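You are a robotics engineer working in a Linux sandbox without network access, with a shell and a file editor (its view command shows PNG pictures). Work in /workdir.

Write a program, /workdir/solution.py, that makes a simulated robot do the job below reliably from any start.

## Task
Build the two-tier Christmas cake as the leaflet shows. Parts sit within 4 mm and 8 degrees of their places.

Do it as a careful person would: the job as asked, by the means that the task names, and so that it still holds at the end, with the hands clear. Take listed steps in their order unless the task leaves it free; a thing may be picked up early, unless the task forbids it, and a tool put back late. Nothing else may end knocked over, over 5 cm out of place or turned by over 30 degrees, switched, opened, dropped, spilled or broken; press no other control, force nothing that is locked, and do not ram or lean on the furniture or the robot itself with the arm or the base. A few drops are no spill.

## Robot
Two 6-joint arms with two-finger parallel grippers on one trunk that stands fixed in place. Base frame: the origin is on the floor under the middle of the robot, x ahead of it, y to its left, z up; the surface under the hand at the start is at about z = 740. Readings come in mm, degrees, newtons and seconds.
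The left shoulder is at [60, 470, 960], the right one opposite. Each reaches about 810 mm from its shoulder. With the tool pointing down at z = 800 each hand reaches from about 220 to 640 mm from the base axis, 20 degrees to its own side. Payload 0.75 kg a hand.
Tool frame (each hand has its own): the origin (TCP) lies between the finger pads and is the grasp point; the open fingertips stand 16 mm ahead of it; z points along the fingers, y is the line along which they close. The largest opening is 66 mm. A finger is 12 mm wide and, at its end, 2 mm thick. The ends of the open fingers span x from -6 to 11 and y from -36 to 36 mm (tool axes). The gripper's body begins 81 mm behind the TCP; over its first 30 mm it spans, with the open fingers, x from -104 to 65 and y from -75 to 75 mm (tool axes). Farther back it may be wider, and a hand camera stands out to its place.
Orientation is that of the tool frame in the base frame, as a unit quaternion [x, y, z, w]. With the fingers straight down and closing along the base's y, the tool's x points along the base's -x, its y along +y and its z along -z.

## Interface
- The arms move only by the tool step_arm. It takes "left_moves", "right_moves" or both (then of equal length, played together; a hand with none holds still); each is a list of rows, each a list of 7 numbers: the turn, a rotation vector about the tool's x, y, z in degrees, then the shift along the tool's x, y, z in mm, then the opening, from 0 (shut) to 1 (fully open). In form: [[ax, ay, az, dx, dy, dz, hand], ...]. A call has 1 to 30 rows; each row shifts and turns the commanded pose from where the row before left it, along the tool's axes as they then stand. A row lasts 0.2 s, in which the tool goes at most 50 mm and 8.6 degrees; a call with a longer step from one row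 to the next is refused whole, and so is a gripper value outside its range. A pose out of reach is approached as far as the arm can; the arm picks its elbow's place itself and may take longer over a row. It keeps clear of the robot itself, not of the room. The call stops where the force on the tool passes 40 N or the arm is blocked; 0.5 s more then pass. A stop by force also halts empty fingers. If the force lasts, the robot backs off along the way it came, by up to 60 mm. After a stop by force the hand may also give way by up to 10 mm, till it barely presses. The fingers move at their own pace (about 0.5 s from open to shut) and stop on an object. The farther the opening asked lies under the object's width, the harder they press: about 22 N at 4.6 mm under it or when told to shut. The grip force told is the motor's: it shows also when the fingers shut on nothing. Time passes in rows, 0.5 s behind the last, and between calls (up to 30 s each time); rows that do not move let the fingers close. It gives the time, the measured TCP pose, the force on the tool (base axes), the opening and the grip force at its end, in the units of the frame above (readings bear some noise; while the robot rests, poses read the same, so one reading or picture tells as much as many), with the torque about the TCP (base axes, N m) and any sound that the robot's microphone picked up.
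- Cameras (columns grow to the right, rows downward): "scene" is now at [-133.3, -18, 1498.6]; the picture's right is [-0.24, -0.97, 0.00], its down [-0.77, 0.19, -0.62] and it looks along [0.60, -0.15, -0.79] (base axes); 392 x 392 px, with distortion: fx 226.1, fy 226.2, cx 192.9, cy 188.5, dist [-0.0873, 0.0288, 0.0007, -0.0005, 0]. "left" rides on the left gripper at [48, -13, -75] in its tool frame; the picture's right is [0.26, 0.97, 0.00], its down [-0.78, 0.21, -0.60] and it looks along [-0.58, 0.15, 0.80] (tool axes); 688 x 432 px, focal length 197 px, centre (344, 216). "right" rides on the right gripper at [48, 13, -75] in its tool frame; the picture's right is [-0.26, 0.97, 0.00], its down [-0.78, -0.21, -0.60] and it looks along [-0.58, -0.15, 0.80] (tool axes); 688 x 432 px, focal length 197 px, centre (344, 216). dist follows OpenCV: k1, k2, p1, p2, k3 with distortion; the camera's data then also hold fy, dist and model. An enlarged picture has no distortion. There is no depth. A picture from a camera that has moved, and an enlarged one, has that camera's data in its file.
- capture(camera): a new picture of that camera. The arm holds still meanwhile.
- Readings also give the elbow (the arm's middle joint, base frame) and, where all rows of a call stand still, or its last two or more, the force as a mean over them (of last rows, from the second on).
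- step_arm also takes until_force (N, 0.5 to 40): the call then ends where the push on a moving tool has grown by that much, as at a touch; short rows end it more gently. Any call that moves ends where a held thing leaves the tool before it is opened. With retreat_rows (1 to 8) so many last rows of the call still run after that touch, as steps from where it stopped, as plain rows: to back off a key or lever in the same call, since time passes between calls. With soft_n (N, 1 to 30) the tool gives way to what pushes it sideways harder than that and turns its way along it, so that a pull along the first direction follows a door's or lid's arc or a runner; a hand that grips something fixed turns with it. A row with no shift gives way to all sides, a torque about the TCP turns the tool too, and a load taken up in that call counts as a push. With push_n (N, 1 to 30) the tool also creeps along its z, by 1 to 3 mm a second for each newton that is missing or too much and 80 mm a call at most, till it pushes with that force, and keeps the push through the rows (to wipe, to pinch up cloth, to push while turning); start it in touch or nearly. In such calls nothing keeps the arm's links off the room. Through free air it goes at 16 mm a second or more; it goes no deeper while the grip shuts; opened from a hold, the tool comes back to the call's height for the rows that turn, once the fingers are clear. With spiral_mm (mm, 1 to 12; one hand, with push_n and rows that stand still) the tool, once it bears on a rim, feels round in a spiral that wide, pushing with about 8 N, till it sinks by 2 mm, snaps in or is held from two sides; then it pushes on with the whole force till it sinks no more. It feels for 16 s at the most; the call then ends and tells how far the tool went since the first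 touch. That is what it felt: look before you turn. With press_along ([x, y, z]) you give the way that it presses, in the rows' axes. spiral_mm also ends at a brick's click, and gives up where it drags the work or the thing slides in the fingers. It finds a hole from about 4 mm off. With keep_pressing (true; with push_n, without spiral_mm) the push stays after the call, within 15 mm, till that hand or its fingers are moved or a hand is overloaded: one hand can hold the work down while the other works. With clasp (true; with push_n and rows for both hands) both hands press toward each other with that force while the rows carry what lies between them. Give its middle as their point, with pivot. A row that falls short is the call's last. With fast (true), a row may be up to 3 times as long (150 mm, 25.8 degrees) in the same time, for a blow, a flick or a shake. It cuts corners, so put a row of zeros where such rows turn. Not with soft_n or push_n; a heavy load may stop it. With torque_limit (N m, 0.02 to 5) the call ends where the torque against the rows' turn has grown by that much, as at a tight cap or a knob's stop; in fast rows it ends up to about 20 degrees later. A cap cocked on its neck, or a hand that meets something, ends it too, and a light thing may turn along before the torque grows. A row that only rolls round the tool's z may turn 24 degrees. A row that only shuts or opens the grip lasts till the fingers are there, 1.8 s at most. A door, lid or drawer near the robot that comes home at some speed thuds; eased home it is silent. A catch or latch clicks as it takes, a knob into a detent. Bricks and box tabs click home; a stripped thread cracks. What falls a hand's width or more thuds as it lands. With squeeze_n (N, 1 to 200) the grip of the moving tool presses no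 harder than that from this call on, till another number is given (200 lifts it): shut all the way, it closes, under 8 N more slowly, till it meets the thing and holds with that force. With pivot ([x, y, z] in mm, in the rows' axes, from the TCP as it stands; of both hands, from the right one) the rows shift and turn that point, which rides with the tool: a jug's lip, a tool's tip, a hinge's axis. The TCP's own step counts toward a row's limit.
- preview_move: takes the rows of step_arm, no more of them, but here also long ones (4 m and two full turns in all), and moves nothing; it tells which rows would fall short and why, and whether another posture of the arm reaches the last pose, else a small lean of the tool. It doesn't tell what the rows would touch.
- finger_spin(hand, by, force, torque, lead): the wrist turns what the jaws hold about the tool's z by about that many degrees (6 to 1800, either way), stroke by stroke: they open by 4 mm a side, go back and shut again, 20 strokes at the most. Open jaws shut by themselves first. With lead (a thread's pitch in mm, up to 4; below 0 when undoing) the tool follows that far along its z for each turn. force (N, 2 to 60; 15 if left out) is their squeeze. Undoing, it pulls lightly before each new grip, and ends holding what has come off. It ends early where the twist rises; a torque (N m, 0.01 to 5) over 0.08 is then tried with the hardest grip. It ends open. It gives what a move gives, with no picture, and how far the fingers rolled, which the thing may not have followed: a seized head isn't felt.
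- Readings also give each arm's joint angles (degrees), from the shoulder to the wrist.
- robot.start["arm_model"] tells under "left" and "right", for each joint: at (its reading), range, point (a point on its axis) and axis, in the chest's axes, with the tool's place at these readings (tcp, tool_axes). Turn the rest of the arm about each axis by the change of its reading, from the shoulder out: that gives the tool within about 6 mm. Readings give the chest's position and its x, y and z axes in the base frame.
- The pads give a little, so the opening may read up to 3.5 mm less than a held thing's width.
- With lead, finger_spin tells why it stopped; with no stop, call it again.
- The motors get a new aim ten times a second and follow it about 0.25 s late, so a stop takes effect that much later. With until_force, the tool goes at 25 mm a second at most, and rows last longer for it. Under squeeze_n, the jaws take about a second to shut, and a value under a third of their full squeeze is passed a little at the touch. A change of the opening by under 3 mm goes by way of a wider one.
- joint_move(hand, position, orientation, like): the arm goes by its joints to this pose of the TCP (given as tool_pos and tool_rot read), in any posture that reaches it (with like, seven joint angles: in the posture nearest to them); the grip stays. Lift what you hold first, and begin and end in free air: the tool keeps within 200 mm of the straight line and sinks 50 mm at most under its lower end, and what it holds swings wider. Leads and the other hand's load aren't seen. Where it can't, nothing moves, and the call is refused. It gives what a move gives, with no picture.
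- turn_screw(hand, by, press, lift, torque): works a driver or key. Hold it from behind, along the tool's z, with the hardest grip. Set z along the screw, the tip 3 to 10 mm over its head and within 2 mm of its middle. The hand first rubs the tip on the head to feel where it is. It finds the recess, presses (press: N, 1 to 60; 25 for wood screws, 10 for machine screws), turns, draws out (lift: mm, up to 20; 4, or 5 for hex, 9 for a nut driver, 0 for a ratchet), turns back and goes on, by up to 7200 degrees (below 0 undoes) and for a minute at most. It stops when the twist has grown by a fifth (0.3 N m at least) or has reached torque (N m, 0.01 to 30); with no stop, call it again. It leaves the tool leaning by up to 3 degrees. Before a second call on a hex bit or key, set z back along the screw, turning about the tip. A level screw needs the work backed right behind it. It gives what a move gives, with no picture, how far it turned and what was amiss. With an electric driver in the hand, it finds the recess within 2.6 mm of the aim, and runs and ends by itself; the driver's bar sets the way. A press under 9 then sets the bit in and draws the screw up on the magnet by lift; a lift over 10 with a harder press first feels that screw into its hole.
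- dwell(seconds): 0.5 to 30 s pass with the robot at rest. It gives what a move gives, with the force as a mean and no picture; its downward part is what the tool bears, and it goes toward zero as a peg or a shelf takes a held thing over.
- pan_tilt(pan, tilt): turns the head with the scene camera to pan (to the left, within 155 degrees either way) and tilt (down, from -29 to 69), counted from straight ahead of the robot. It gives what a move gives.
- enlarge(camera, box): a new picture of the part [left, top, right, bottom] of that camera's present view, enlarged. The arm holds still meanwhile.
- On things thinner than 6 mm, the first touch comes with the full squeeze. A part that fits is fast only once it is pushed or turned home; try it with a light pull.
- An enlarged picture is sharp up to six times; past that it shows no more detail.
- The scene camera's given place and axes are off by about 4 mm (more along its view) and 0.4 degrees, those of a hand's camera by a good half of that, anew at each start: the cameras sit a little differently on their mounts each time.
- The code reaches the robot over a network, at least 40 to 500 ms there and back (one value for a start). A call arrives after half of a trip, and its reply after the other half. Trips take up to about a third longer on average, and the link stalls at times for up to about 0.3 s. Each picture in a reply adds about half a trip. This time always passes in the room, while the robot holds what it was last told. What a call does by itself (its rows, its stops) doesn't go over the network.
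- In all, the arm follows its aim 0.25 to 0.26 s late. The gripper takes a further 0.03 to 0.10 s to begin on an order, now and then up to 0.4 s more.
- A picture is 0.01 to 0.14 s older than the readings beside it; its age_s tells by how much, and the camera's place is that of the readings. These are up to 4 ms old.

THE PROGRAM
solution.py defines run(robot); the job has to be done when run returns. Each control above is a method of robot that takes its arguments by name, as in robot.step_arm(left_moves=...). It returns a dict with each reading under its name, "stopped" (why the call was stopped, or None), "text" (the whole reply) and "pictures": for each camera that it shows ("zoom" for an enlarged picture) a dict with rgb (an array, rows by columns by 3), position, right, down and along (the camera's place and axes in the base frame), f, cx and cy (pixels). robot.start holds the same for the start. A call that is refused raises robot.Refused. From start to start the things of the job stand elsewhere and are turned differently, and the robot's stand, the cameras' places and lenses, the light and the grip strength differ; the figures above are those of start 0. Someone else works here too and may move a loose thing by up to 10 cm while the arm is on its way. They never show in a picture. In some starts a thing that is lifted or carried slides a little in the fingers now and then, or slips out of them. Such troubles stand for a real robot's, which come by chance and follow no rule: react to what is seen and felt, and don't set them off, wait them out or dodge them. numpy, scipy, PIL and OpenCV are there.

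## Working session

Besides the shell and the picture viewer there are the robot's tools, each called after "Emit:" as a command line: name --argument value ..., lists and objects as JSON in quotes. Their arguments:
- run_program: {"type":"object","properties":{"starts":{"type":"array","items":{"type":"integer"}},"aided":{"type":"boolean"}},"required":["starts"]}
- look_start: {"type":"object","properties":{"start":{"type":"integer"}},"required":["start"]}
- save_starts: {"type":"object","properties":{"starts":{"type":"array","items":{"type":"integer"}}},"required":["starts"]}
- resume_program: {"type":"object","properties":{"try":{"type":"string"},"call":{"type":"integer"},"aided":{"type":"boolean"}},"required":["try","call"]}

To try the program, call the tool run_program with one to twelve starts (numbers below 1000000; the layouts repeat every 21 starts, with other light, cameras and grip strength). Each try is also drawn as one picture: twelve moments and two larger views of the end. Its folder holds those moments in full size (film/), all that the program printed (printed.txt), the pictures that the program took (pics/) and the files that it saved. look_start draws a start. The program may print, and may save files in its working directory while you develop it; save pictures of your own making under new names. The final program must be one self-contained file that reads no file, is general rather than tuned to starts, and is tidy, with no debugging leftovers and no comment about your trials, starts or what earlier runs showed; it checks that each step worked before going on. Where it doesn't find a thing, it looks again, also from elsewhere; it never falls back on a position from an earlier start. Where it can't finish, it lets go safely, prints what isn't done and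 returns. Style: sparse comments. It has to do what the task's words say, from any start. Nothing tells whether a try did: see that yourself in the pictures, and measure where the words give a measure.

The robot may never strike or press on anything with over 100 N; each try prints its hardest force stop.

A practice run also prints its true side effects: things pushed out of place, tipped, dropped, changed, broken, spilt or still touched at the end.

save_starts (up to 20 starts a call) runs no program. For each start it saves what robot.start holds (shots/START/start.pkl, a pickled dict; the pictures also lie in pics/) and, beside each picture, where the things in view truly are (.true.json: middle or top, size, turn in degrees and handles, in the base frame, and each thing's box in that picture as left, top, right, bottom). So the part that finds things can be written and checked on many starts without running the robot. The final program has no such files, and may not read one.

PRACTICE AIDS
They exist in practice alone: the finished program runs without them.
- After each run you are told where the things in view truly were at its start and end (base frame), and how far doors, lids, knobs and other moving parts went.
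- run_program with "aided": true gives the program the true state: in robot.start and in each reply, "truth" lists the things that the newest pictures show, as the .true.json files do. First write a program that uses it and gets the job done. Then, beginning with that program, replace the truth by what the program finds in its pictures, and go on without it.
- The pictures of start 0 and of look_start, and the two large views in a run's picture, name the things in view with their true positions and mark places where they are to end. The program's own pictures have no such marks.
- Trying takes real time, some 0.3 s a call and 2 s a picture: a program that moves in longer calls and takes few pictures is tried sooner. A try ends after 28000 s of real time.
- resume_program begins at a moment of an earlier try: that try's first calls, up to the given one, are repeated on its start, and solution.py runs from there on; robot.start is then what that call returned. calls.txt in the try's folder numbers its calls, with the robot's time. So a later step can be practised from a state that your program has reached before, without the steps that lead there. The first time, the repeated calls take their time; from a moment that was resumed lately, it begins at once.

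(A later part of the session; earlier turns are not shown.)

```bash
cd /workdir && cat dev/log.py dev/main.py dev/devtools.py dev/u8.py dev/fp.py dev/v20.py dev/vf.py dev/tier.py lg.sh; ls runs | tail -40
```

```text
LOG=dict(n=0,robot=None,clock=0,strips=[])
_print=print
def say(*a):
    with open('log.txt','a') as f: _print('[%4.0f]'%LOG['clock'],*a,file=f)
def print(*a):
    say(*a); _print('[%4.0f]'%LOG['clock'],*a)
_note=Rig.note
def note(self,reply):
    LOG['clock']=reply.get('clock',LOG['clock'])
    if reply.get('stopped'): say('STOPPED',reply['stopped'])
    odd=[k+': '+str(reply[k])[:80] for k in reply if any(w in k for w in ('sound','reach','heard','short'))and reply[k]]
    if odd: say('ODD',odd)
    return _note(self,reply)
Rig.note=note
_fit=fit_motion
def packed(v):
    o=object.__new__(View); o.__dict__.update(v.__dict__); o.rgb=cv2.imencode('.jpg',v.rgb,[1,93])[1]; o.open=cv2.imencode('.png',v.open)[1]; return o
def fit_motion(bodies,views,doubt,pivot,axes=np.eye(3)):
    motion,met=_fit(bodies,views,doubt,pivot,axes)
    if LOG.get('on'):
        LOG['n']+=1; n=LOG['n']; shape,pose,_=bodies[0]; out=motion*pose
        if shape is LARGE_CAKE: say('   st %d'%n,[v.camera[0] for v in views],'d',(motion.at(pivot)-pivot).round(1),'yaw %.1f'%turn_of(motion.R)[2],'met',met)
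        else: say('   fit %d %s%s'%(n,shape.name,' (held)' if axes[2,2]!=1 else ''),out.p.round(1),'d',(out.p-pose.p).round(1),'rot',turn_of(motion.R).round(1),'tilt %.1f'%angle_between(out.axis,UP),'met',met)
        for v in views:
            if not hasattr(v,'vid'):
                v.vid=LOG['v']=LOG.get('v',0)+1; dump('view_%04d.pkl'%v.vid,packed(v))
        w=LOG['world']
        dump('fit_%04d.pkl'%n,dict(shape=shape,pose=pose,out=out,doubt=doubt,axes=axes,pivot=pivot,met=met,views=[(v.vid,v.pose) for v in views],
             bodies=[(s,motion*p) for s,p,_ in bodies],parts=[(p.shape,p.pose) for p in w.parts if p.pose is not pose],boards=w.boards))
    return motion,met
def traced(cls,name,text,after=None):
    f=getattr(cls,name)
    def g(self,*a,**k):
        if text: say(name,text(self,*a,**k))
        r=f(self,*a,**k)
        if after: say(' ',name,after(self,r,*a,**k))
        return r
    setattr(cls,name,g)
def hd(h):
    ax=h.grasp.pose.axis
    return '%s h%.0f lean%.0f az%.0f c%.1f at %s'%(h.arm.name,h.grasp.height,np.degrees(np.arctan2(-ax[0],-ax[2])),heading(h.tool.axis),h.cost,h.pose.p.round())
traced(Worker,'take',lambda s,p,h:p.shape.name+' tilt %.0f '%p.tilt+hd(h))
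traced(Worker,'put',lambda s,h,seat=None:('SEAT ' if seat else 'rest ')+hd(h))
traced(Worker,'hand_over',lambda s,a,b:hd(a)+' -> '+hd(b))
traced(Worker,'stands',None,lambda s,r,p,v,seat:'%s %s off %s tilt %.1f'%(r,p.shape.name,(p.pose.p-seat.pose.p).round(1) if seat else '',p.tilt))
traced(Worker,'move_stack',None,lambda s,r,m:'%s yaw %.1f'%((m.at(s.world.stack[0].middle)-s.world.stack[0].middle).round(1),turn_of(m.R)[2])) if 0 else None
traced(Worker,'release',lambda s,a:a.name)
traced(Worker,'lay_down',lambda s,a:a.name)
traced(Job,'upset',lambda s,a:'',lambda s,r,a:len(r))
traced(Worker,'watch',None,lambda s,r,*a:len(r))
traced(Rig,'set_grip',None,lambda s,r,arm,w,**k:'%s %.0f -> %.1f'%(arm.name,w,arm.width))
traced(Rig,'glide',None,lambda s,r,arm,goal,*a,**k:'%s miss %s force %s q2 %.0f q4 %.0f'%(arm.name,(arm.pose.p-goal.p).round(1),arm.force,arm.q[2],arm.q[4]))
_survey=Job.survey
def survey(self,*a,**k):
    LOG['on']=False; LOG['world']=self.world; _survey(self,*a,**k); LOG['on']=True
    say('survey',[(p.shape.name,p.middle.round().astype(int).tolist(),round(p.tilt)) for p in self.world.parts if not p.seat])
    dump('world_%d.pkl'%self.surveys,dict(world=self.world,arms=self.rig.arms))
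Job.survey=survey
traced(Worker,'centre_tier',lambda s,*a:'',lambda s,r,*a:str([(p.pose.p-s.world.stack[0].pose.p)[:2].round(1) for p in s.world.stack[1:] if p.shape.marks]))
_route=Rig.route
def route(self,arm,a,b,margin=20.0):
    r=_route(self,arm,a,b,margin)
    if r and margin<20: say('  narrow route',arm.name,margin)
    return r
Rig.route=route
class Counted:
    def __init__(self,robot): self.r=robot; self.start=robot.start; self.Refused=robot.Refused
    def __getattr__(self,name):
        def f(**a):
            LOG['calls']=LOG.get('calls',0)+1
            return getattr(self.r,name)(**a)
        return f
def checkpoint(job):
    rig=job.rig; n=LOG['calls']; say('CHECKPOINT',n,'seated',len(job.world.stack)-1)
    dump('ck_%04d.pkl'%n,dict(parts=[(p.shape,p.pose,bool(p.seat)) for p in job.world.parts],boards=job.world.boards,clutter=None if job.world.clutter is None else np.minimum(job.world.clutter,100).astype(np.int8),
        arms=[{k:v for k,v in a.__dict__.items() if k not in('load','grasp','last_run')} for a in rig.arms],head=packed(rig.head),fix=rig.head_fix,gains=rig.gains,calls=n))
_advance=Job.advance
def advance(self,seat):
    if LOG.get('resumed'):
        for p in self.world.parts:
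            if p.seat is True and p.shape is seat.shape and size_of(p.pose.p-seat.pose.p)<8: p.seat,seat.part=seat,p; return
    if self.holder() is None: checkpoint(self)
    _advance(self,seat)
Job.advance=advance
def run(robot):
    if STATE:
        import base64,zlib
        open('state.pkl','wb').write(zlib.decompress(base64.b64decode(STATE[0]))); d=load('state.pkl')
        robot=Counted(robot); robot.start={**STATE[1],**robot.start}
        job=Job(robot); w=job.world; rig=job.rig
        for s,pose,seated in d['parts']: w.parts.append(Part(s,pose)); w.parts[-1].seat=seated or None
        w.boards=d['boards']; w.clutter=None if d['clutter'] is None else d['clutter'].astype(float)
        for a,x in zip(rig.arms,d['arms']): a.__dict__.update(x)
        rig.head=d['head']; rig.head.rgb=cv2.imdecode(rig.head.rgb,1); rig.head_fix=d['fix']; rig.gains=d['gains']
        LOG.update(calls=d['calls'],on=True,world=w,resumed=True); job.prepare=lambda:None; job.surveys=1
    else: job=Job(Counted(robot))
    try: job.build()
    except Trouble as t: print('GAVE UP',t)
    job.stand_down(); job.report()
    print('seated',sum(bool(p.seat) for p in job.world.parts))
    say('end',[(p.shape.name,p.middle.round(1).tolist()) for p in job.world.stack])


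import pickle, time
np.set_printoptions(precision=2, suppress=True, linewidth=170)
def dump(name, obj):
    def plain(o):
        if isinstance(o, Shape): return {'__shape__': [k for k, v in globals().items() if v is o and k.isupper()][0]}
        if type(o).__name__ in ('Pose','View','Arm','Part','Grasp','World','Seat'):
            return {'__cls__': type(o).__name__, **{k: plain(v) for k, v in o.__dict__.items() if k not in ('robot','soft','rig','bright','seat','misses','phantoms')}}
        if isinstance(o, dict): return {k: plain(v) for k, v in o.items()}
        if isinstance(o, (list, tuple)): return [plain(v) for v in o]
        return o
    pickle.dump(plain(obj), open(name, 'wb'))
def load(name):
    def rich(o):
        if isinstance(o, dict) and '__shape__' in o: return globals()[o['__shape__']]
        if isinstance(o, dict) and '__cls__' in o:
            x = object.__new__(globals()[o['__cls__']]); x.__dict__.update({'gains':np.ones(3,np.float32)} if o['__cls__']=='View' else {}); x.__dict__.update({k: rich(v) for k, v in o.items() if k != '__cls__'}); return x
        if isinstance(o, dict): return {k: rich(v) for k, v in o.items()}
        if isinstance(o, list): return [rich(v) for v in o]
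        return o
    return rich(pickle.load(open(name, 'rb')))
def overlay(view, items, size=250, crop=True, text=''):
    """items: (shape, pose[, colour])"""
    P=[view.project(it[0].outline(it[1],view.pose.p)[0]) for it in items]
    h,w=view.rgb.shape[:2]
    if crop:
        a=np.concatenate(P); c=(a.min(0)+a.max(0))/2; r=np.ptp(a,axis=0).max()*0.65+6; s=size/(2*r); o=c-r; shape=(size,size)
    else: s=size/h; o=np.array([-.5,-.5]); shape=(int(w*s),size)
    im=cv2.warpAffine(view.rgb,np.array([[s,0,-o[0]*s],[0,s,-o[1]*s]]),shape,flags=cv2.INTER_CUBIC)
    for it,p in zip(items,P):
        for u in (p-o)*s:
            if np.abs(u).max()<5000: cv2.circle(im,(int(round(u[0])),int(round(u[1]))),1 if size>200 and crop else 0,it[2] if len(it)>2 else (255,0,255),-1)
    cv2.putText(im,text,(2,12),0,0.42,(0,255,255),1)
    return im
def sheet(ims, cols, name='/workdir/pics/a.png'):
    H=max(i.shape[0] for i in ims);W=max(i.shape[1] for i in ims)
    ims=[cv2.copyMakeBorder(i,0,H-i.shape[0],0,W-i.shape[1],0) for i in ims]
    while len(ims)%cols: ims.append(ims[0]*0)
    cv2.imwrite(name,np.vstack([np.hstack(ims[i:i+cols]) for i in range(0,len(ims),cols)])[...,::-1])

_read=Arm.read
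def read(self,reply):
    _read(self,reply); self.force=np.array(reply[self.name+"_force"])
Arm.read=read
from fs import *
import glob
def setup(ck):
    d=load(ck); w=World(); rig=Rig(types.SimpleNamespace(start=st),w)
    for s,pose,seated in d['parts']: w.parts.append(Part(s,pose)); w.parts[-1].seat=seated or None
    w.boards=d['boards']; w.clutter=d['clutter'].astype(float)
    for a,x in zip(rig.arms,d['arms']): a.__dict__.update(x)
    return w,rig
if __name__=='__main__':
  w,rig=setup('/workdir/runs/027_start48/ck_0951.pkl')
  fir=[p for p in w.of(FIR) if p.seat is None][0]; arm=rig.right
  hs=sorted([h for h in holds(w,arm,fir,fir.pose,grasps_of(FIR),30,taking=True) if np.isfinite(h.cost)],key=lambda h:h.cost+h.grasp.cost)
  print(arm.width,arm.q.round())
  for h in hs:
    goal=h.tool*Pose(h.grasp.way[0]); q=arm.joints_for(goal); room=rig.clearance(arm); end=rig.way_out(arm,q)
    print(desc(h),heading(h.tool.axis).round(),h.grasp.way[0],q.round(),'room',room(q).round(1),'end',(arm.true_pose(end).p-goal.p).round(),room(end).round(1),[rig.route(arm,arm.q,end,m) is not None for m in (20,13,8)])
    print([ (r, None if (x:=rig.raised(arm,end,r)) is None else ((arm.true_pose(x).p-goal.p).round(),room(x).round(1))) for r in (40,80,130,200)])
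    print([w.room(x,None).min().round(1) for x in arm.pieces(q)])
from lib import *
import lib
from tr import truth
import sys
Q=[]
_q=World.quality
def quality(s,part,band,views,met):
    q=_q(s,part,band,views,met); Q.append((q,part,met,[v.camera[0] for v in views])); return q
World.quality=quality
def test(run,k):
    d=load(f'/workdir/runs/{run}_start{k}/cal.pkl'); views=d['views']; Q.clear()
    w=World(); t=time.time(); w.find_boards(views)
    for s in (LARGE_CAKE,PLATE,SMALL_CAKE): w.find_disc(s,views)
    for s in (DOWEL,CANDLE,FIR,PILLAR): w.find_parts(s,views,4,.5)
    T=truth(k); off=w.of(LARGE_CAKE)[0].middle-T[0]['centre']; line=f'{run}/{k} B{len(w.boards)} D{sum(bool(p.shape.marks) for p in w.parts)} {time.time()-t:.0f}s'
    for s in (DOWEL,CANDLE,FIR,PILLAR):
        line+=' | '+s.name[0]
        for q,p,met,c in Q:
            if p.shape is s and p in w.parts:
                e=min(size_of(t['centre']+off-p.middle) for t in T if s.name in t['name'])
                line+=' %.2f'%q+('(e%.0f t%.0f %s %s %s)'%(e,p.tilt,p.middle.round(),''.join(c),met) if (e>6 and s is not CANDLE) or q<0.55 else '')
        rej=[(q,p) for q,p,_,_ in Q if p.shape is s and p not in w.parts and not any(p.overlaps(o) for o in w.parts)]
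        if rej: q,p=max(rej,key=lambda r:r[0]); line+=' rej%.2f'%q
    print(line,flush=True)
    w.find_clutter(views); dump(f'/workdir/dev/w{k%21}.pkl',dict(world=w,arms=d['arms']))
    return w,views
if __name__=='__main__':
    for k in sys.argv[2].split(','): w,views=test(sys.argv[1],int(k))
    sheet([overlay(v,[(p.shape,p.pose) for p in w.parts],size=330,crop=False) for v in views[8:]],3)
from vf import *
import sys
ims=[]
for a in sys.argv[2:]:
    run,ns=a.split(':'); r,k=run.split('/')
    for n in ns.split(','): ims+=strip(get(f'{r}_start{k}',int(n)),f'{k}/{n}',250)
sheet(ims,int(sys.argv[1]))
from lib import *
import sys,glob
def get(run,n):
    f=glob.glob(f'/workdir/runs/{run}')[0]; d=load(f'{f}/fit_{n:04d}.pkl')
    vs=d['views']; d['views']=[load(f'{f}/view_{i:04d}.pkl') for i,_ in vs]
    for v,(_,p) in zip(d['views'],vs): v.pose=p
    for v in d['views']: v.rgb=cv2.imdecode(v.rgb,1); v.open=cv2.imdecode(v.open,0)
    w=World(); w.parts=[Part(*p) for p in d['parts']]; w.boards=d['boards']; d['world']=w
    return d
def strip(d,tag,size=300,shade=True):
    ims=[]
    for v,m in zip(d['views'],d['met']):
        s=d['shape']; rgb=v.rgb
        if shade:
            v.rgb=rgb.copy(); v.rgb[(v.open==0)&(cv2.dilate(v.open,np.ones((3,3),np.uint8))>0)]=(0,128,255)
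        ims.append(overlay(v,[x for s,o in d['bodies'] for x in [(s,o)]+[(p,o*q) for p,q in s.marks]],size=size,text=f'{tag} {v.camera} {m:.2f}')); v.rgb=rgb
    return ims
if __name__=='__main__':
    ims=[]
    for a in sys.argv[1:]:
        run,ns=a.split(':'); r,k=run.split('/')
        for n in ns.split(','):
            s=strip(get(f'{r}_start{k}',int(n)),f'{k}/{n}',260); ims+=s[:3]+[s[0]*0]*(3-len(s))
    sheet(ims,6)
from vf import *
import re,sys
run=sys.argv[1]; log=open(f'../runs/{run}/log.txt').read().split('\n'); on=False; last=None
for i,l in enumerate(log):
    if 'stands' in l and 'tier plate' in l: on=True
    if on and re.search(r'\] put SEAT',l): print(' '.join(l.split()))
    m=re.search(r'st (\d+) (\[.*?\])',l)
    if on and m and m.group(2).count(',')==2 and not re.search(r'st \d+ \[.*,.*,',log[i-1]):
        d=get(run,int(m.group(1))); w=d['world']; B=dict((s,p) for s,p in d['bodies']); V=d['views']
        w.parts.insert(0,Part(LARGE_CAKE,B[LARGE_CAKE])); H=lambda s:w.hides([p for p in w.parts if p.shape is s][0])
        lo,ml=fit_motion([(LARGE_CAKE,B[LARGE_CAKE],H(LARGE_CAKE))],V,[2,2,.2,.05,.05,1],B[LARGE_CAKE].p)
        up,mu=fit_motion([(PLATE,B[PLATE],H(PLATE))],V,[2,2,.5,.05,.05,1],B[PLATE].p)
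        g=[x for x in log[i-3:i] if 'glide' in x or 'set_grip' in x]
        print('  ',l[:6],(up.at(B[PLATE].p)-lo.at(B[LARGE_CAKE].p))[:2].round(1),ml,mu,' '.join(g[-1].split()[1:-4])[:70] if g else '')
#!/bin/bash
# lg.sh run start pattern before after
grep -m ${6:-1} -B $4 -A $5 -- "$3" /workdir/runs/$1_start$2/log.txt | cut -c1-165 | sed 's/  */ /g'
025_start38
025_start40
025_start41
025_start76
026_start23
026_start27
026_start29
026_start30
026_start32
026_start42
026_start43
026_start46
026_start47
026_start52
026_start54
026_start97
027_start36
027_start39
027_start45
027_start48
027_start49
027_start56
027_start58
027_start59
027_start61
027_start62
027_start68
027_start69
028_start100
028_start101
028_start102
028_start103
028_start104
028_start105
028_start106
028_start107
028_start108
028_start109
028_start110
028_start111
```

```bash
cd /workdir && cat src/f_rig.py src/g_plan.py
```

```text
# ---------------------------------------------------------------- moving and looking

class Rig:
    def __init__(self, robot, world):
        self.robot, self.world = robot, world
        self.left, self.right = self.arms = Arm("left", robot.start), Arm("right", robot.start)
        self.head, self.head_fix, self.gains = None, STILL, {}

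    def other(self, arm):
        return self.left if arm is self.right else self.right

    def note(self, reply):
        for arm in self.arms:
            arm.read(reply)
        self.track_loads()
        return reply

    def track_loads(self):
        for arm in self.arms:
            if arm.load:
                arm.load.pose = arm.pose * arm.grasp.pose

    def call(self, control, **arguments):
        try:
            return self.note(getattr(self.robot, control)(**arguments))
        except self.robot.Refused as refusal:
            for arm in self.arms:
                arm.aim, arm.in_step, arm.last_run = arm.q, False, None
            raise Trouble(f"a move was refused: {refusal}")

    def play(self, paths, **options):
        """Sends each arm's command through its joint path, one row a point. Gives why it stopped, if it did."""
        count = max(len(path) for path in paths.values())
        for first in range(0, count, 30):
            index = np.arange(first, min(first + 30, count))
            moves = {arm.name + "_moves": arm.rows_through(np.asarray(path)[np.minimum(index, len(path) - 1)])
                     for arm, path in paths.items()}
            reply = self.call("step_arm", **moves, **options)
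            why = reply["stopped"] or next((key for key in reply if "out of reach" in key), None)
            if why:
                for arm in paths:
                    arm.aim, arm.in_step, arm.last_run = arm.q, False, None
                return why
        return None

    def jump(self, arm, q):
        """Goes by the joints, after which the command is known exactly."""
        pose = arm.forward(q)
        self.call("joint_move", hand=arm.name, position=pose.p.tolist(), like=np.insert(q, 2, 0).tolist(),
                  orientation=Rotation.from_matrix(pose.R).as_quat().tolist())
        arm.aim, arm.in_step, arm.last_run = q, True, None

    def resync(self, arm):
        if not arm.in_step:
            with contextlib.suppress(Trouble):
                self.jump(arm, arm.q + arm.edges(arm.q).mean(0))

    def follow(self, arm, path, **options):
        """Moves along a joint path, then slackens the aim so that the joints stay."""
        self.resync(arm)
        aims, slack = arm.aims_for(path)
        aims = [arm.aim, *aims, aims[-1], path[-1] + arm.edges(path[-1]).mean(0)]
        arm.last_run = path[-1], slack
        why = self.play({arm: [aim for a, b in zip(aims, aims[1:]) for aim in self.spaced(arm, a, b, 46, False, 8)]}, **options)
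        if why:
            raise Trouble(f"the {arm.name} arm stopped: {why}")

    @staticmethod
    def shares(rows, ease):
        steps = np.ones(int(rows) + 1)
        if ease and rows > 0.5:
            steps = np.concatenate([[0.3, 0.65], steps[1:], [0.65, 0.3]])
        return np.cumsum(steps) / steps.sum()

    def spaced(self, arm, a, b, speed, ease=True, swing=6.5):
        """Joint points from a to b, close enough for one row each."""
        count = int(np.abs(b - a).max() / 15) + 1
        probe = [arm.forward(a + (b - a) * t) for t in np.linspace(0, 1, count + 1)]
        rows = count * max(max(size_of(p.p - o.p) / speed, size_of(turn_of(p.R @ o.R.T)) / swing) for p, o in zip(probe, probe[1:]))
        return [a + (b - a) * t for t in self.shares(rows, ease)]

    def line(self, arm, a, goal, speed, ease=False):
        """Joint points that take the tool straight from the joints a to the goal, or None."""
        start = arm.true_pose(a)
        rows = max(size_of(goal.p - start.p) / speed, size_of(turn_of(goal.R @ start.R.T)) / 4)
        poses = [start.toward(goal, t) for t in self.shares(rows, ease)]
        path = arm.readings(np.array([pose.p for pose in poses]), np.array([pose.R for pose in poses]))
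        give = np.array([0, 1.5, 3, 3, 3, 2]) * np.linspace(1, 0, len(path) + 1)[1:, None]
        sound = np.all((path > JOINT_LOW - give) & (path < JOINT_HIGH + give)) and np.abs(np.diff([a, *path], axis=0)).max() < 40
        return list(path) if sound else None

    def glide(self, arm, goal, speed=7.0, **options):
        path = self.line(arm, arm.q, goal, speed)
        if path is None:
            raise Trouble(f"the {arm.name} arm cannot reach a place")
        self.follow(arm, path, **options)

    def settle(self, arm, goal, speed=7.0, within=1.0, tries=3):
        """Glides through free air and corrects the miss that the hand's camera tells."""
        for _ in range(tries):
            self.glide(arm, goal, speed)
            self.hand_view(arm)
            miss = size_of(arm.pose.p - goal.p)
            if miss > 6:
                arm.in_step, arm.last_run, arm.learnt = False, None, arm.learnt / 2
            arm.learn(0.5)
            if miss < within:
                break
        return miss

    def rise(self, arm, height, speed=7.0):
        """Straight up, as far as the arm reaches."""
        for height in np.arange(height, 4, -8):
            path = self.line(arm, arm.q, arm.pose.shifted(UP * height), speed)
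            if path:
                return self.follow(arm, path)

    def raised(self, arm, q, rise):
        """The same tool axes higher up, drawn in toward the shoulder as far as the reach asks."""
        pose = arm.true_pose(q)
        inward = unit((arm.shoulder - pose.p) * [1, 1, 0])
        for pull in np.arange(0, rise + 1, 15):
            high = arm.joints_for(pose.shifted(UP * rise + inward * pull))
            if high is not None and np.abs(high - q).max() < 100:
                return high
        return None

    def clearance(self, arm):
        """A function of joint angles that gives how far the arm and its load are from things and from the other arm."""
        other = self.other(arm)
        tree = cKDTree(other.body(other.q))

        def room(q):
            body = arm.body(q)
            return min(self.world.room(body, arm.load).min(), tree.query(body, distance_upper_bound=60)[0].min() * 0.6)

        return room

    def way_out(self, arm, q):
        """Joint angles with room all round that a short straight move from q leads to; q itself if it has room."""
        room, pose = self.clearance(arm), arm.true_pose(q)
        here = room(q)
        options = [(20 * ramp(here, 22, 0), q)]
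        sideways = [(0, 0), *itertools.product((15, 35, 55), range(0, 360, 45))]
        for rise, (far, azimuth) in itertools.product((2, 10, 25, 45, 70), sideways) if here < 17 else []:
            shift = about_z(azimuth) @ [far, 0, rise]
            path = arm.readings(pose.p + np.outer([0.15, 0.3, 0.5, 0.75, 1], shift), pose.R)
            if np.abs(path - q).max() < 45 and np.isfinite(strain(path[-1])):
                rooms = np.array([room(step) for step in path])
                cost = 20 * ramp(rooms[-1], 22, 0) + size_of(shift) * (0.02 + 0.3 * np.mean(ramp(rooms, 10, 0) ** 2))
                options.append((cost + strain(path[-1]) / 4 + 30 * (rooms.min() < min(here - 1.5, 8)), path[-1]))
        return min(options, key=lambda option: option[0])[1]

    def route(self, arm, start, goal, margin=20.0):
        """A joint path that keeps the arm and its load clear by the margin; the less that is, the slower."""
        room, level = self.clearance(arm), arm.load is not None and arm.load.shape.radius > 30
        ends = [(arm.true_pose(q).p, room(q) - 2) for q in (start, goal)]
        speed = margin * (0.9 if level else 1.3 if arm.load else 1.7)

        @functools.cache
        def leg(a, b):
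            a, b = np.array(a), np.array(b)
            path = self.line(arm, a, arm.true_pose(b), speed, True) if level else self.spaced(arm, a, b, speed)
            for q in path or []:
                tool = arm.true_pose(q).p
                if room(q) < min(margin, *(clear + 0.25 * size_of(tool - place) for place, clear in ends)):
                    return None
            return path

        rises = (0, 40, 80, 130, 200)
        first, last = ([q if not rise else self.raised(arm, q, rise) for rise in rises] for q in (start, goal))
        inner = arm.inverse(np.array([370, -250 * arm.side, 1080]), tool_axes(35 * arm.side, 15))
        for via in [[]] if level else [[], [inner], [self.parked(arm)]]:
            for i, j in sorted(itertools.product(range(len(rises)), repeat=2), key=sum):
                if first[i] is not None and last[j] is not None:
                    stops = [start] + [first[i]] * (i > 0) + via + [last[j]] * (j > 0) + [goal]
                    legs = [leg(tuple(a), tuple(b)) for a, b in zip(stops, stops[1:])]
                    if all(legs):
                        return sum(legs, [])
        return None

    def go(self, arm, goal):
        """Goes to a tool pose or to joint angles; slowly and straight where things are near."""
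        q = arm.joints_for(goal) if isinstance(goal, Pose) else goal
        if q is None:
            raise Trouble(f"the {arm.name} arm cannot reach a place")
        start, end = self.way_out(arm, arm.q), self.way_out(arm, q)
        path = next(filter(None, (self.route(arm, start, end, margin) for margin in (20, 13, 8))), None)
        if path is None:
            raise Trouble(f"no free way for the {arm.name} arm")
        leaving = self.line(arm, arm.q, arm.true_pose(start), 8) if start is not arm.q else None
        self.follow(arm, (leaving or []) + path)
        if np.abs(arm.q - end).max() > 12:
            self.jump(arm, end)
        if end is not q:
            self.hand_view(arm)
            self.glide(arm, arm.true_pose(q), 6)

    def parked(self, arm):
        return arm.inverse(np.array([290, -590 * arm.side, 1050]), tool_axes(0, 0))

    def park(self, arm):
        if np.abs(arm.q - self.parked(arm)).max() > 5:
            self.go(arm, self.parked(arm))

    def set_grip(self, arm, width, wait=0, **options):
        self.resync(arm)
        arm.grip = np.clip(width / OPENING, 0, 1)
        self.play({arm: [arm.aim] * (1 + wait)}, **options)

    def covered(self, view):
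        for arm in self.arms:
            view.cover(arm.pieces(arm.q)[:3 if view.camera == arm.name else None])
        if view.camera not in self.gains:
            rgb, seen = view.flat(MAP_CORNER + 100, (400, 1200), COUNTER)
            grey = np.median(rgb[grain(rgb, seen)[1] > 0], 0) + 1
            self.gains[view.camera] = np.nan_to_num((grey[1] / grey) ** 0.7, nan=1).astype(np.float32)
        view.gains = self.gains[view.camera]
        return view

    def hand_view(self, arm, points=None):
        """A picture from the hand, enlarged round the points. Its pose is the best reading of the joints."""
        if points is None:
            data = self.robot.capture(camera=arm.name)["pictures"][arm.name]
        else:
            whole = np.array([344, 216])
            local = (arm.pose * arm.eye).local(points)
            pixels = np.clip(local[:, :2] / np.maximum(local[:, 2:], 5) * 197, -whole, whole) + whole
            half = whole * np.clip((np.ptp(pixels, axis=0) / whole / 2).max(), 1 / 6, 0.99)
            middle = np.clip((pixels.min(0) + pixels.max(0)) / 2, half, 2 * whole - half)
            box = np.round([*(middle - half), *(middle + half)]).astype(int).tolist()
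            data = self.robot.enlarge(camera=arm.name, box=box)["pictures"]["zoom"]
        view = View(data, arm.name)
        tool = view.told * arm.mount.inv()
        q = arm.inverse(tool.p, tool.R)
        if np.abs(q - arm.q).max() < 4:
            arm.q = q
        view.q, view.pose = arm.q, arm.pose * arm.eye
        self.track_loads()
        return self.covered(view)

    def head_view(self, centre, span):
        """An enlarged head picture of about `span` mm round a place."""
        size = self.head.rgb.shape[0]
        half = int(np.clip(span / 2 * self.head.f / self.head.pose.local(centre)[2], size / 12 + 0.5, size / 2 - 1))
        u, v = np.clip(self.head.project(centre), half, size - half).astype(int).tolist()
        view = View(self.robot.enlarge(camera="scene", box=[u - half, v - half, u + half, v + half])["pictures"]["zoom"], "scene")
        view.pose = self.head_fix * view.told
        return self.covered(view)

    def views_of(self, points, arms, border=15):
        box = np.array(list(itertools.product(*zip(points.min(0) - border, points.max(0) + border))))
        return [self.hand_view(arm, box) for arm in arms] + [self.head_view(box.mean(0), np.ptp(box, axis=0).max())]

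    def head_survey(self):
        return [self.head_view([x, y, COUNTER], 400) for x in (610, 370) for y in (330, -540, 40, -250)]

    def overhead_survey(self, shift=0):
        """Looks down on the counter, strip by strip: each is given by its middle and the tool's azimuth and lean."""
        right = [(600, -480, 0, 12), (500, -520, 90, 2), (430, -410, 90, 2), (500, -300, 90, 2), (430, -190, 90, 2),
                 (440, -80, 90, 2), (640, -50, 35, 16)]
        left = [(640, 40, -35, 16), (430, -10, -90, 2), (500, 95, -90, 2), (410, 170, -90, 2), (520, 230, -90, 2),
                (440, 330, -90, 2), (600, 280, -10, 14)]
        views = []
        for stations in zip(left, right):
            paths, strips = {}, {}
            for arm, (x, y, azimuth, lean) in zip(self.arms, stations):
                strip = Pose([x, y, COUNTER], about_z(azimuth))
                q = arm.inverse(strip.at([-80 - 5 * lean - shift, shift * arm.side, 300]), tool_axes(azimuth, lean))
                paths[arm], strips[arm] = self.spaced(arm, arm.aim, q, 40) + [q, q], strip
            self.play(paths)
            views += [self.hand_view(arm, strip.at(list(itertools.product((-110, 110), (-250, 250), [0]))))
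                      for arm, strip in strips.items()]
        self.play({arm: self.spaced(arm, arm.aim, self.parked(arm), 40) for arm in self.arms})
        return views

    def calibrate(self):
        """Fits the arms' and cameras' errors on the counter's grain. Gives the head's views of the counter."""
        for arm in self.arms:
            self.jump(arm, self.parked(arm))
        self.call("pan_tilt", pan=-7, tilt=50)
        self.head = self.covered(View(self.robot.capture(camera="scene")["pictures"]["scene"], "scene"))
        views = self.head_survey()
        chart, sightings = grain(*mosaic(views))[0], []
        stations = [(350, 430, 950, 0, 0, 0), (500, 330, 960, 10, 35, 20), (480, 270, 950, 50, 45, -70),
                    (330, 180, 930, 60, 10, -60), (330, 200, 960, 40, 40, -150), (480, 420, 960, -25, 40, -120),
                    (420, 200, 980, 10, 20, 80), (380, 330, 940, 90, 35, 60)]
        for rise in (0, 25):
            for x, y, z, azimuth, lean, roll in stations:
                paths = {}
                for arm in self.arms:
                    R = tool_axes(azimuth * arm.side, lean) @ about_z(roll * arm.side)
< truncated lines 295-328 >
...0, 50, 60, 70, 80, 90), 0), (TIP, 6, 23, (100, 115, 130, 145), 1),
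          *((corner, 10.5, 23, (10, 15, 20), 2) for corner in CORNERS), (TIP, 16, 22, (45, 51, 57), 8),
          (TIP, 22, 19, (0, 15, 30, 45, 48, 51, 57), 12), (TIP, 26, 17, (45, 48, 51), 14), (TIP, 30, 15, (45, 47, 49, 51, 57), 16)],
    CANDLE: [(point, h, 11, leans, cost) for h in (28, 38, 48, 54)
             for point, leans, cost in ((PAD, (15, 30, 45, 60), 0), (PAD, (0, 75, 90), 0.7), (TIP, (75, 90, 110, 130), 2))],
    PLATE: [(PAD, 15.5, 16, (0,), 0), (PAD, 16.5, 16, (10, 20), 0.3), (PAD, 17, 16, (30,), 1)],
}


class Grasp:
    """A part's pose in the tool's frame, the openings to take and to leave it, and the tool's way to it."""

    def __init__(self, shape, pose, point, width, cost=0.0):
        self.shape, self.pose, self.point, self.width, self.cost = shape, pose, point, width, cost
        heights, self.height = np.arange(0, shape.length), pose.local(point)[2]
        x, _, z = pose.at(np.outer(heights, UP)).T
        between, above = (np.abs(x - point[0]) < 14 - 0.4 * z) & (z < 15), heights > self.height
        self.wide, self.loose = (min(2 * shape.radius_at(heights[where]).max(initial=width / 2) + play, OPENING)
                                 for where, play in ((between, 9 if point[2] > PAD[2] else 14), (between | above, 6)))
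        skin = pose.at(shape.skin)
        self.way = [UP * (skin[np.abs(skin[:, 0] - point[0]) < 22, 2].min(initial=0) - 36)]
        self.way_out = [np.zeros(3)]
        self.squeeze = 200 if shape is not FIR else 2 if self.height > 16 else 6  # A hard grip presses a cone out.
        if shape is SMALL_CAKE:
            ahead = unit(UP - pose.axis * pose.axis[2]) * 14
            self.way, self.way_out = [ahead + pose.axis * 62, ahead], [ahead]

    def at(self, pose):
        return Grasp(self.shape, pose, self.point, self.width)


@functools.cache
def grasps_of(shape):
    def grasp(point, local, width, lean, cost, spin):
        R = about_y(180 - lean).T @ about_z(spin)
        return Grasp(shape, Pose(point - about_y(180 - lean).T @ local, R), point, width, cost)

    if shape is SMALL_CAKE:
        # Wider than the jaws open, it is wedged where the fingers part toward their roots.
        return [grasp(np.array([-29, 0, -55]), [-6, 0, 38], OPENING, -48, 0, spin) for spin in SPINS]
    grasps = [grasp(point, [0, 0, height], width, lean * side, cost + (side < 0) * 0.8, spin)
              for point, height, width, leans, cost in PINCHES[shape] for lean in leans for side in (1, -1)[:1 + (lean > 0)]
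              for spin in (SPINS if shape is PLATE else [0])]
    body = np.concatenate([RAIL, CAMERA, CAMERA * [1, -1, 1], CAMERA_BOX])
    return [g for g in grasps if shape.distance(g.pose.local(body)).min() > 10]


def strain(q):
    """A cost of postures near the joints' ends and singular places; infinite beyond."""
    cost = (2 * ramp(q[..., 4], 28, 3) ** 2 + ramp(q[..., 4], 105, 123) + 8 * ramp(q[..., 2], 42, 17) ** 3
            + ramp(q[..., 1], 60, 70) + 2 * ramp(np.abs(q[..., 3]), 60, 168) + ramp(np.abs(q[..., 5]), 130, 172))
    return np.where(np.all((q > JOINT_LOW) & (q < JOINT_HIGH), -1), cost, np.inf)


def tool_poses(pose, grasps, spins):
    """Places and axes of the tool, for each grasp and each spin about the part's axis."""
    spun = pose.R @ np.array([about_z(spin) for spin in spins])
    inverse = [grasp.pose.inv() for grasp in grasps]
    return (pose.p + np.einsum("sij,gj->gsi", spun, np.array([i.p for i in inverse])),
            spun @ np.array([i.R for i in inverse])[:, None])


class Seat:
    """Where a part belongs: at height z over a point of its hosts. It slides on over the last `entry` mm."""

    def __init__(self, shape, hosts, point, z, entry):
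        self.shape, self.hosts, self.point, self.z, self.entry = shape, hosts, point, z, entry
        self.part = None

    @property
    def pose(self):
        places = np.array([host.pose.at(self.point) for host in self.hosts])
        middle = places.mean(0)
        ways = places - middle if len(places) > 1 else self.hosts[0].pose.R.T[:1]
        yaw = np.degrees(np.angle(((ways[:, 0] + 1j * ways[:, 1]) ** 4).sum())) / 4
        return Pose([*middle[:2], self.z], about_z(yaw))


Hold = namedtuple("Hold", "cost arm grasp pose tool", defaults=[np.inf, None, None, None, None])
Way = namedtuple("Way", "cost kind hold taker", defaults=[np.inf, None, None, None])


def cheapest(options, nothing):
    return min(options, key=lambda option: option.cost, default=nothing)


def carries(arm, a, b):
    """Whether the wrist lets the tool go from one pose to the other with its load kept level."""
    a, b = (pose.shifted(UP * (max(a.p[2], b.p[2]) + 40 - pose.p[2])) for pose in (a, b))
    poses = [a.toward(b, t) for t in np.linspace(0, 1, 25)]
    q = arm.readings(np.array([pose.p for pose in poses]), np.array([pose.R for pose in poses]))[:, 3:]
    return not (np.any((q < JOINT_LOW[3:] + 5) | (q > JOINT_HIGH[3:] - 5)) or np.any(np.abs(np.diff(q, axis=0)) > 30))


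def holds(world, arm, part, pose, grasps, rise, taking=False, source=None):
    """For each grasp, the best way for the arm to take the part at this pose, or to leave it there coming from `source`."""
    spins = SPINS if not part.shape.marks else [0] if taking else QUARTERS
    p, R = tool_poses(pose, grasps, spins)
    ways = np.array([grasp.way if taking else grasp.way_out for grasp in grasps])
    stops = [p] + [p + np.einsum("gsij,gj->gsi", R, way) for way in np.moveaxis(ways, 1, 0) if way.any()]
    q = arm.readings(np.array(stops + [p + UP * rise]), R)
    slant = np.abs(R[..., 2, 1])
    cost = (strain(q[0]) + strain(q[1:]).max(0) / 2 + 8 * slant
            + np.where((np.abs(q - q[0]).max((0, -1)) < 45) & (slant < 0.55), 0, np.inf))
    for miss in world.misses:
        alike = R[..., 2] @ miss.axis
        cost += (size_of(p - miss.p) < 30) * (3 + 4 * (alike > 0.93) + 2 * (alike > 0.998))
    found = []
    for i, grasp in enumerate(grasps):
        ok = np.flatnonzero(np.isfinite(cost[i]))
        if len(ok):
            hand = arm.hand(grasp.wide if taking else grasp.loose) @ R[i, ok].transpose(0, 2, 1)
            points = np.concatenate([hand + stop[i, ok, None] for stop in stops], 1)
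            room = world.room(points, part, flats=2.5).min(1)
            cost[i, ok] += np.where(room > 0.5, 9 * ramp(room, 13, 0) ** 2, np.inf)
        if source is not None and part.shape.marks:
            cost[i, [k for k in ok if not carries(arm, source, Pose(p[i, k], R[i, k]))]] = np.inf
        best = np.argmin(cost[i])
        found.append(Hold(cost[i, best], arm, grasp, pose.spun(spins[best]), Pose(p[i, best], R[i, best])))
    return found


def rests(rig, shape):
    """Poses in which a part can be set down on a free place, near both arms."""
    world, poses = rig.world, []
    xy = np.mgrid[310:520:6, -200:220:6].reshape(2, -1).T.astype(float)
    ground = world.ground(xy)
    others = cKDTree(np.concatenate([part.skin[:, :2] for part in world.parts if all(part is not arm.load for arm in rig.arms)]))
    far = np.max([size_of(xy - arm.shoulder[:2]) for arm in rig.arms], 0)
    for tilt, rise, _ in [rest for rest in RESTS.get(shape, [(0, 0, None)]) if rest[1] >= 0]:
        reach, chosen = max(shape.length / 2 * (tilt > 0) + 18, shape.radius + 4), []
        ring = np.array([about_z(a)[:2, 0] * reach for a in range(0, 360, 30)])
        near, wide = (world.ground((xy[:, None] + k * ring).reshape(-1, 2)).reshape(len(xy), -1) - ground[:, None] for k in (1, 2))
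        room = others.query(xy)[0] - reach
        free = (near == 0).all(1) & (ground <= BOARD_TOP) & (room > 6)
        for i in np.argsort(0.25 * far - np.minimum(room, 50) - 20 * (wide < 0).any(1)):
            if len(chosen) < 8 and free[i] and all(size_of(xy[i] - pose.p[:2]) > 55 for pose in chosen):
                for R in [about_z(yaw) @ about_y(tilt) for yaw in (QUARTERS if tilt else [0])]:
                    chosen.append(Pose([*(xy[i] - R[:2, 2] * shape.length / 2), ground[i] + rise], R))
        poses += chosen
    return poses


class Planner:
    """Finds how a part gets to a seat: straight, from hand to hand, or set down and taken up anew."""

    def __init__(self, rig, seat):
        self.rig, self.world, self.seat, self.shape = rig, rig.world, seat, seat.shape
        self.grasps = grasps_of(self.shape)
        self.blank = Part(self.shape, MEETING)
        self.direct = {arm: self.to_seat(arm, self.blank, self.grasps) for arm in rig.arms}

    def to_seat(self, arm, part, grasps, source=None):
        drops = {0: 0, 5: 0.3, 10: 1.2, 15: 3, 20: 5, 25: 8} if self.shape is FIR else {0: 0}
        found = [[hold._replace(cost=hold.cost + cost) for hold in
                  holds(self.world, arm, part, self.seat.pose.shifted(UP * drop), grasps,
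                        max(self.seat.entry - drop, 0) + HOVER + 5, source=source)]
                 for drop, cost in drops.items()]
        return [cheapest(options, None) for options in zip(*found)]

    def takes(self, arm, part, pose):
        """The best hold on a part for each grasp; a lying part with like ends may be taken either way."""
        poses = [pose]
        if self.shape in (DOWEL, PILLAR) and abs(pose.axis[2]) < 0.5:
            poses.append(pose * Pose([0, 0, self.shape.length], about_y(180)))
        found = [holds(self.world, arm, part, pose, self.grasps, 30, taking=True) for pose in poses]
        return [cheapest(options, None) for options in zip(*found)]

    def relays(self):
        """Places to set the part down, each with the cost from there on."""
        places = []
        for pose in [] if self.shape.marks else rests(self.rig, self.shape):
            cost = min((take.cost + take.grasp.cost + put.cost for arm in self.rig.arms if self.can_seat(arm)
                        for take, put in zip(self.takes(arm, self.blank, pose), self.direct[arm])), default=np.inf)
            places.append((cost + 4 + 6 * (pose.axis[2] < 0.5), pose))
        return sorted((place for place in places if np.isfinite(place[0])), key=lambda place: place[0])

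    def can_seat(self, arm):
        return np.isfinite(cheapest(self.direct[arm], None).cost)

    def meeting(self, arm, grasp):
        """The cheapest way to hand the part over in the air."""
        def stances(arm, grasp):
            p, R = tool_poses(MEETING, [grasp], SPINS)
            cost = strain(arm.readings(p[0], R[0])) + 3 * (1 - arm.side * unit(R[0, :, :2, 2])[:, 1])
            return [Hold(cost[i], arm, grasp, MEETING.spun(SPINS[i]), Pose(p[0, i], R[0, i])) for i in np.argsort(cost)[:4:3]]

        other, best = self.rig.other(arm), Way()
        givers = [(give, cKDTree(give.tool.at(arm.hand(grasp.wide)))) for give in stances(arm, grasp)]
        for put in sorted(self.direct[other], key=lambda put: put.cost + put.grasp.cost):
            base = put.cost + put.grasp.cost + 3
            if base < best.cost and abs(put.grasp.height - grasp.height) > 19:
                for (give, tree), take in itertools.product(givers, stances(other, put.grasp)):
                    gap = tree.query(take.tool.at(other.hand(put.grasp.wide)), distance_upper_bound=30)[0].min()
                    cost = base + (give.cost + take.cost) / 2 + 9 * ramp(gap, 22, 6) ** 2
                    if gap > 7 and cost < best.cost:
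                        best = Way(cost, "hand over", give, take)
        return best

    def ways(self, arm, part, grasps, direct, enough=4.0):
        """For each grasp of this arm, the best way on."""
        ways = [Way(put.cost, "seat", put) for put in direct]
        if cheapest(ways, Way()).cost > enough and self.shape in (DOWEL, CANDLE):
            ways = [cheapest([way, self.meeting(arm, grasp)], None) for way, grasp in zip(ways, grasps)]
        for onward, pose in self.relays if cheapest(ways, Way()).cost > enough + 6 * (self.shape in (DOWEL, CANDLE)) else []:
            if onward < cheapest(ways, Way()).cost + 3:
                puts = holds(self.world, arm, part, pose, grasps, 30)
                ways = [cheapest([way, Way(put.cost + onward, "set down", put)], None) for way, put in zip(ways, puts)]
        return ways

    def way_on(self, arm):
        return self.ways(arm, arm.load, [arm.grasp], self.to_seat(arm, arm.load, [arm.grasp], arm.pose))[0]

    def pick(self, parts):
        """The best part to fetch, and the hold on it."""
        options = []
        for arm, part in itertools.product(self.rig.arms, parts):
            options += [(take.cost + take.grasp.cost, part, take, put)
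                        for take, put in zip(self.takes(arm, part, part.pose), self.direct[arm]) if np.isfinite(take.cost)]
        best = np.inf, None, None
        for cost, part, take, put in sorted(options, key=lambda option: option[0] + option[3].cost):
            if cost + put.cost < best[0]:
                put, = self.to_seat(take.arm, part, [take.grasp], take.tool)
                best = min(best, (cost + put.cost, part, take), key=lambda option: option[0])
        for cost, part, take, _ in sorted(options, key=lambda option: option[0]):
            if cost + 4 < best[0]:
                best = min(best, (cost + self.detour(take.arm, take.grasp), part, take), key=lambda option: option[0])
        return best

    @functools.cache
    def detour(self, arm, grasp):
        return self.ways(arm, self.blank, [grasp], [Hold()])[0].cost


def viewpoints(rig, arm, tools, target):
    """Joint angles from which an arm sees the target well, and leaves it in the head's sight,
    while the other works at these tool poses."""
    world, other, options = rig.world, rig.other(arm), []
    busy = cKDTree(np.concatenate([other.body(q) for q in [other.q, *map(other.joints_for, tools)] if q is not None]))
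    across = (tools[0] if tools else other.pose).R[:, 1]
    for azimuth, elevation, distance in itertools.product(range(0, 360, 12), (22, 34, 48), (200, 260, 330)):
        R, sight = tool_axes(azimuth, 79 - elevation), tool_axes(azimuth, 90 - elevation)[:, 2]
        eye = target - sight * distance
        q = arm.readings(eye - R @ arm.mount.p, R)
        options.append((strain(q) + distance / 90 + elevation / 30 + 3 * (1 - abs(unit(R[:, 0] * [1, 1, 0]) @ across)), q, eye))
    found, ray = [], unit(rig.head.pose.p - target)
    for cost, q, eye in sorted(options, key=lambda option: option[0]):
        if len(found) == 45 or not np.isfinite(cost):
            break
        body = arm.body(q)
        if world.room(body).min() > 22 and busy.query(body, distance_upper_bound=50)[0].min() > 38:
            hidden = world.hides(other.load)(target + np.outer([4, 10, 18, 26], UP), eye).mean()
            found.append((cost + 6 * hidden + 2 * ramp(size_of(np.cross(body - target, ray)).min(), 70, 10), q))
    return [q for _, q in sorted(found, key=lambda option: option[0])]
```

```bash
cd /workdir && ls runs/028_start104 runs/028_start106 runs/027_start62 | head -60; ls runs/028_start106/pics | head -60; cat runs/028_start104/printed.txt; head -50 runs/028_start106/calls.txt | cut -c1-150; nproc
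```

```text
runs/027_start62:
calls.txt
ck_0060.pkl
ck_0115.pkl
ck_0163.pkl
ck_0209.pkl
ck_0263.pkl
ck_0327.pkl
ck_0380.pkl
ck_0438.pkl
ck_0484.pkl
ck_0546.pkl
ck_0612.pkl
ck_0650.pkl
ck_0691.pkl
ck_0741.pkl
ck_0788.pkl
ck_0823.pkl
ck_0876.pkl
ck_0918.pkl
ck_0964.pkl
ck_1006.pkl
film
film.png
fit_0001.pkl
fit_0002.pkl
fit_0003.pkl
fit_0004.pkl
fit_0005.pkl
fit_0006.pkl
fit_0007.pkl
fit_0008.pkl
fit_0009.pkl
fit_0010.pkl
fit_0011.pkl
fit_0012.pkl
fit_0013.pkl
fit_0014.pkl
fit_0015.pkl
fit_0016.pkl
fit_0017.pkl
fit_0018.pkl
fit_0019.pkl
fit_0020.pkl
fit_0021.pkl
fit_0022.pkl
fit_0023.pkl
fit_0024.pkl
fit_0025.pkl
fit_0026.pkl
fit_0027.pkl
fit_0028.pkl
fit_0029.pkl
fit_0030.pkl
fit_0031.pkl
fit_0032.pkl
fit_0033.pkl
fit_0034.pkl
fit_0035.pkl
fit_0036.pkl
000_left.json
000_left.png
000_right.json
000_right.png
000_scene.json
000_scene.png
005_scene.json
005_scene.png
006_zoom.json
006_zoom.png
007_zoom.json
007_zoom.png
008_zoom.json
008_zoom.png
009_zoom.json
009_zoom.png
010_zoom.json
010_zoom.png
011_zoom.json
011_zoom.png
012_zoom.json
012_zoom.png
013_zoom.json
013_zoom.png
016_left.json
016_left.png
017_right.json
017_right.png
019_left.json
019_left.png
020_right.json
020_right.png
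024_left.json
024_left.png
025_right.json
025_right.png
027_left.json
027_left.png
028_right.json
028_right.png
031_left.json
031_left.png
032_right.json
032_right.png
036_left.json
036_left.png
037_right.json
037_right.png
041_left.json
041_left.png
042_right.json
042_right.png
045_left.json
045_left.png
046_right.json
046_right.png
050_zoom.json
050_zoom.png
051_zoom.json
051_zoom.png
trying again: no dowel can be reached
trying again: no dowel can be reached
trying again: no dowel can be reached
trying again: no dowel can be reached
trying again: no dowel can be reached
trying again: no dowel can be reached
trying again: no dowel can be reached
trying again: no dowel can be reached
trying again: no dowel can be reached
trying again: no dowel can be reached
stopping: a dowel could not be put in its place
not in place: 1 tier plate, 1 small cake, 1 dowel, 4 candle, 4 fir, 4 pillar
1 2.2 s joint_move
2 4.6 s joint_move
3 5.9 s pan_tilt
4 6.1 s capture
5 6.5 s enlarge
6 6.7 s enlarge
7 7.0 s enlarge
8 7.3 s enlarge
9 7.6 s enlarge
10 7.9 s enlarge
11 8.1 s enlarge
12 8.4 s enlarge
13 11.5 s step_arm
14 11.6 s capture
15 12.5 s capture
16 15.9 s step_arm
17 16.1 s capture
18 16.8 s capture
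19 23.0 s step_arm
20 23.2 s capture
21 24.1 s capture
22 27.8 s step_arm
23 28.0 s capture
24 28.9 s capture
25 33.6 s step_arm
26 33.9 s capture
27 34.8 s capture
28 40.1 s step_arm
29 40.3 s capture
30 41.1 s capture
31 48.6 s step_arm
32 49.8 s step_arm
33 49.9 s capture
34 50.9 s capture
35 56.7 s step_arm
36 56.9 s capture
37 57.7 s capture
38 61.7 s step_arm
39 67.5 s step_arm
40 67.7 s enlarge
41 68.0 s enlarge
42 72.5 s step_arm
43 72.7 s enlarge
44 73.0 s enlarge
45 75.6 s step_arm
46 75.8 s enlarge
47 76.1 s enlarge
48 78.7 s step_arm
49 78.9 s enlarge
50 79.2 s enlarge
2
```

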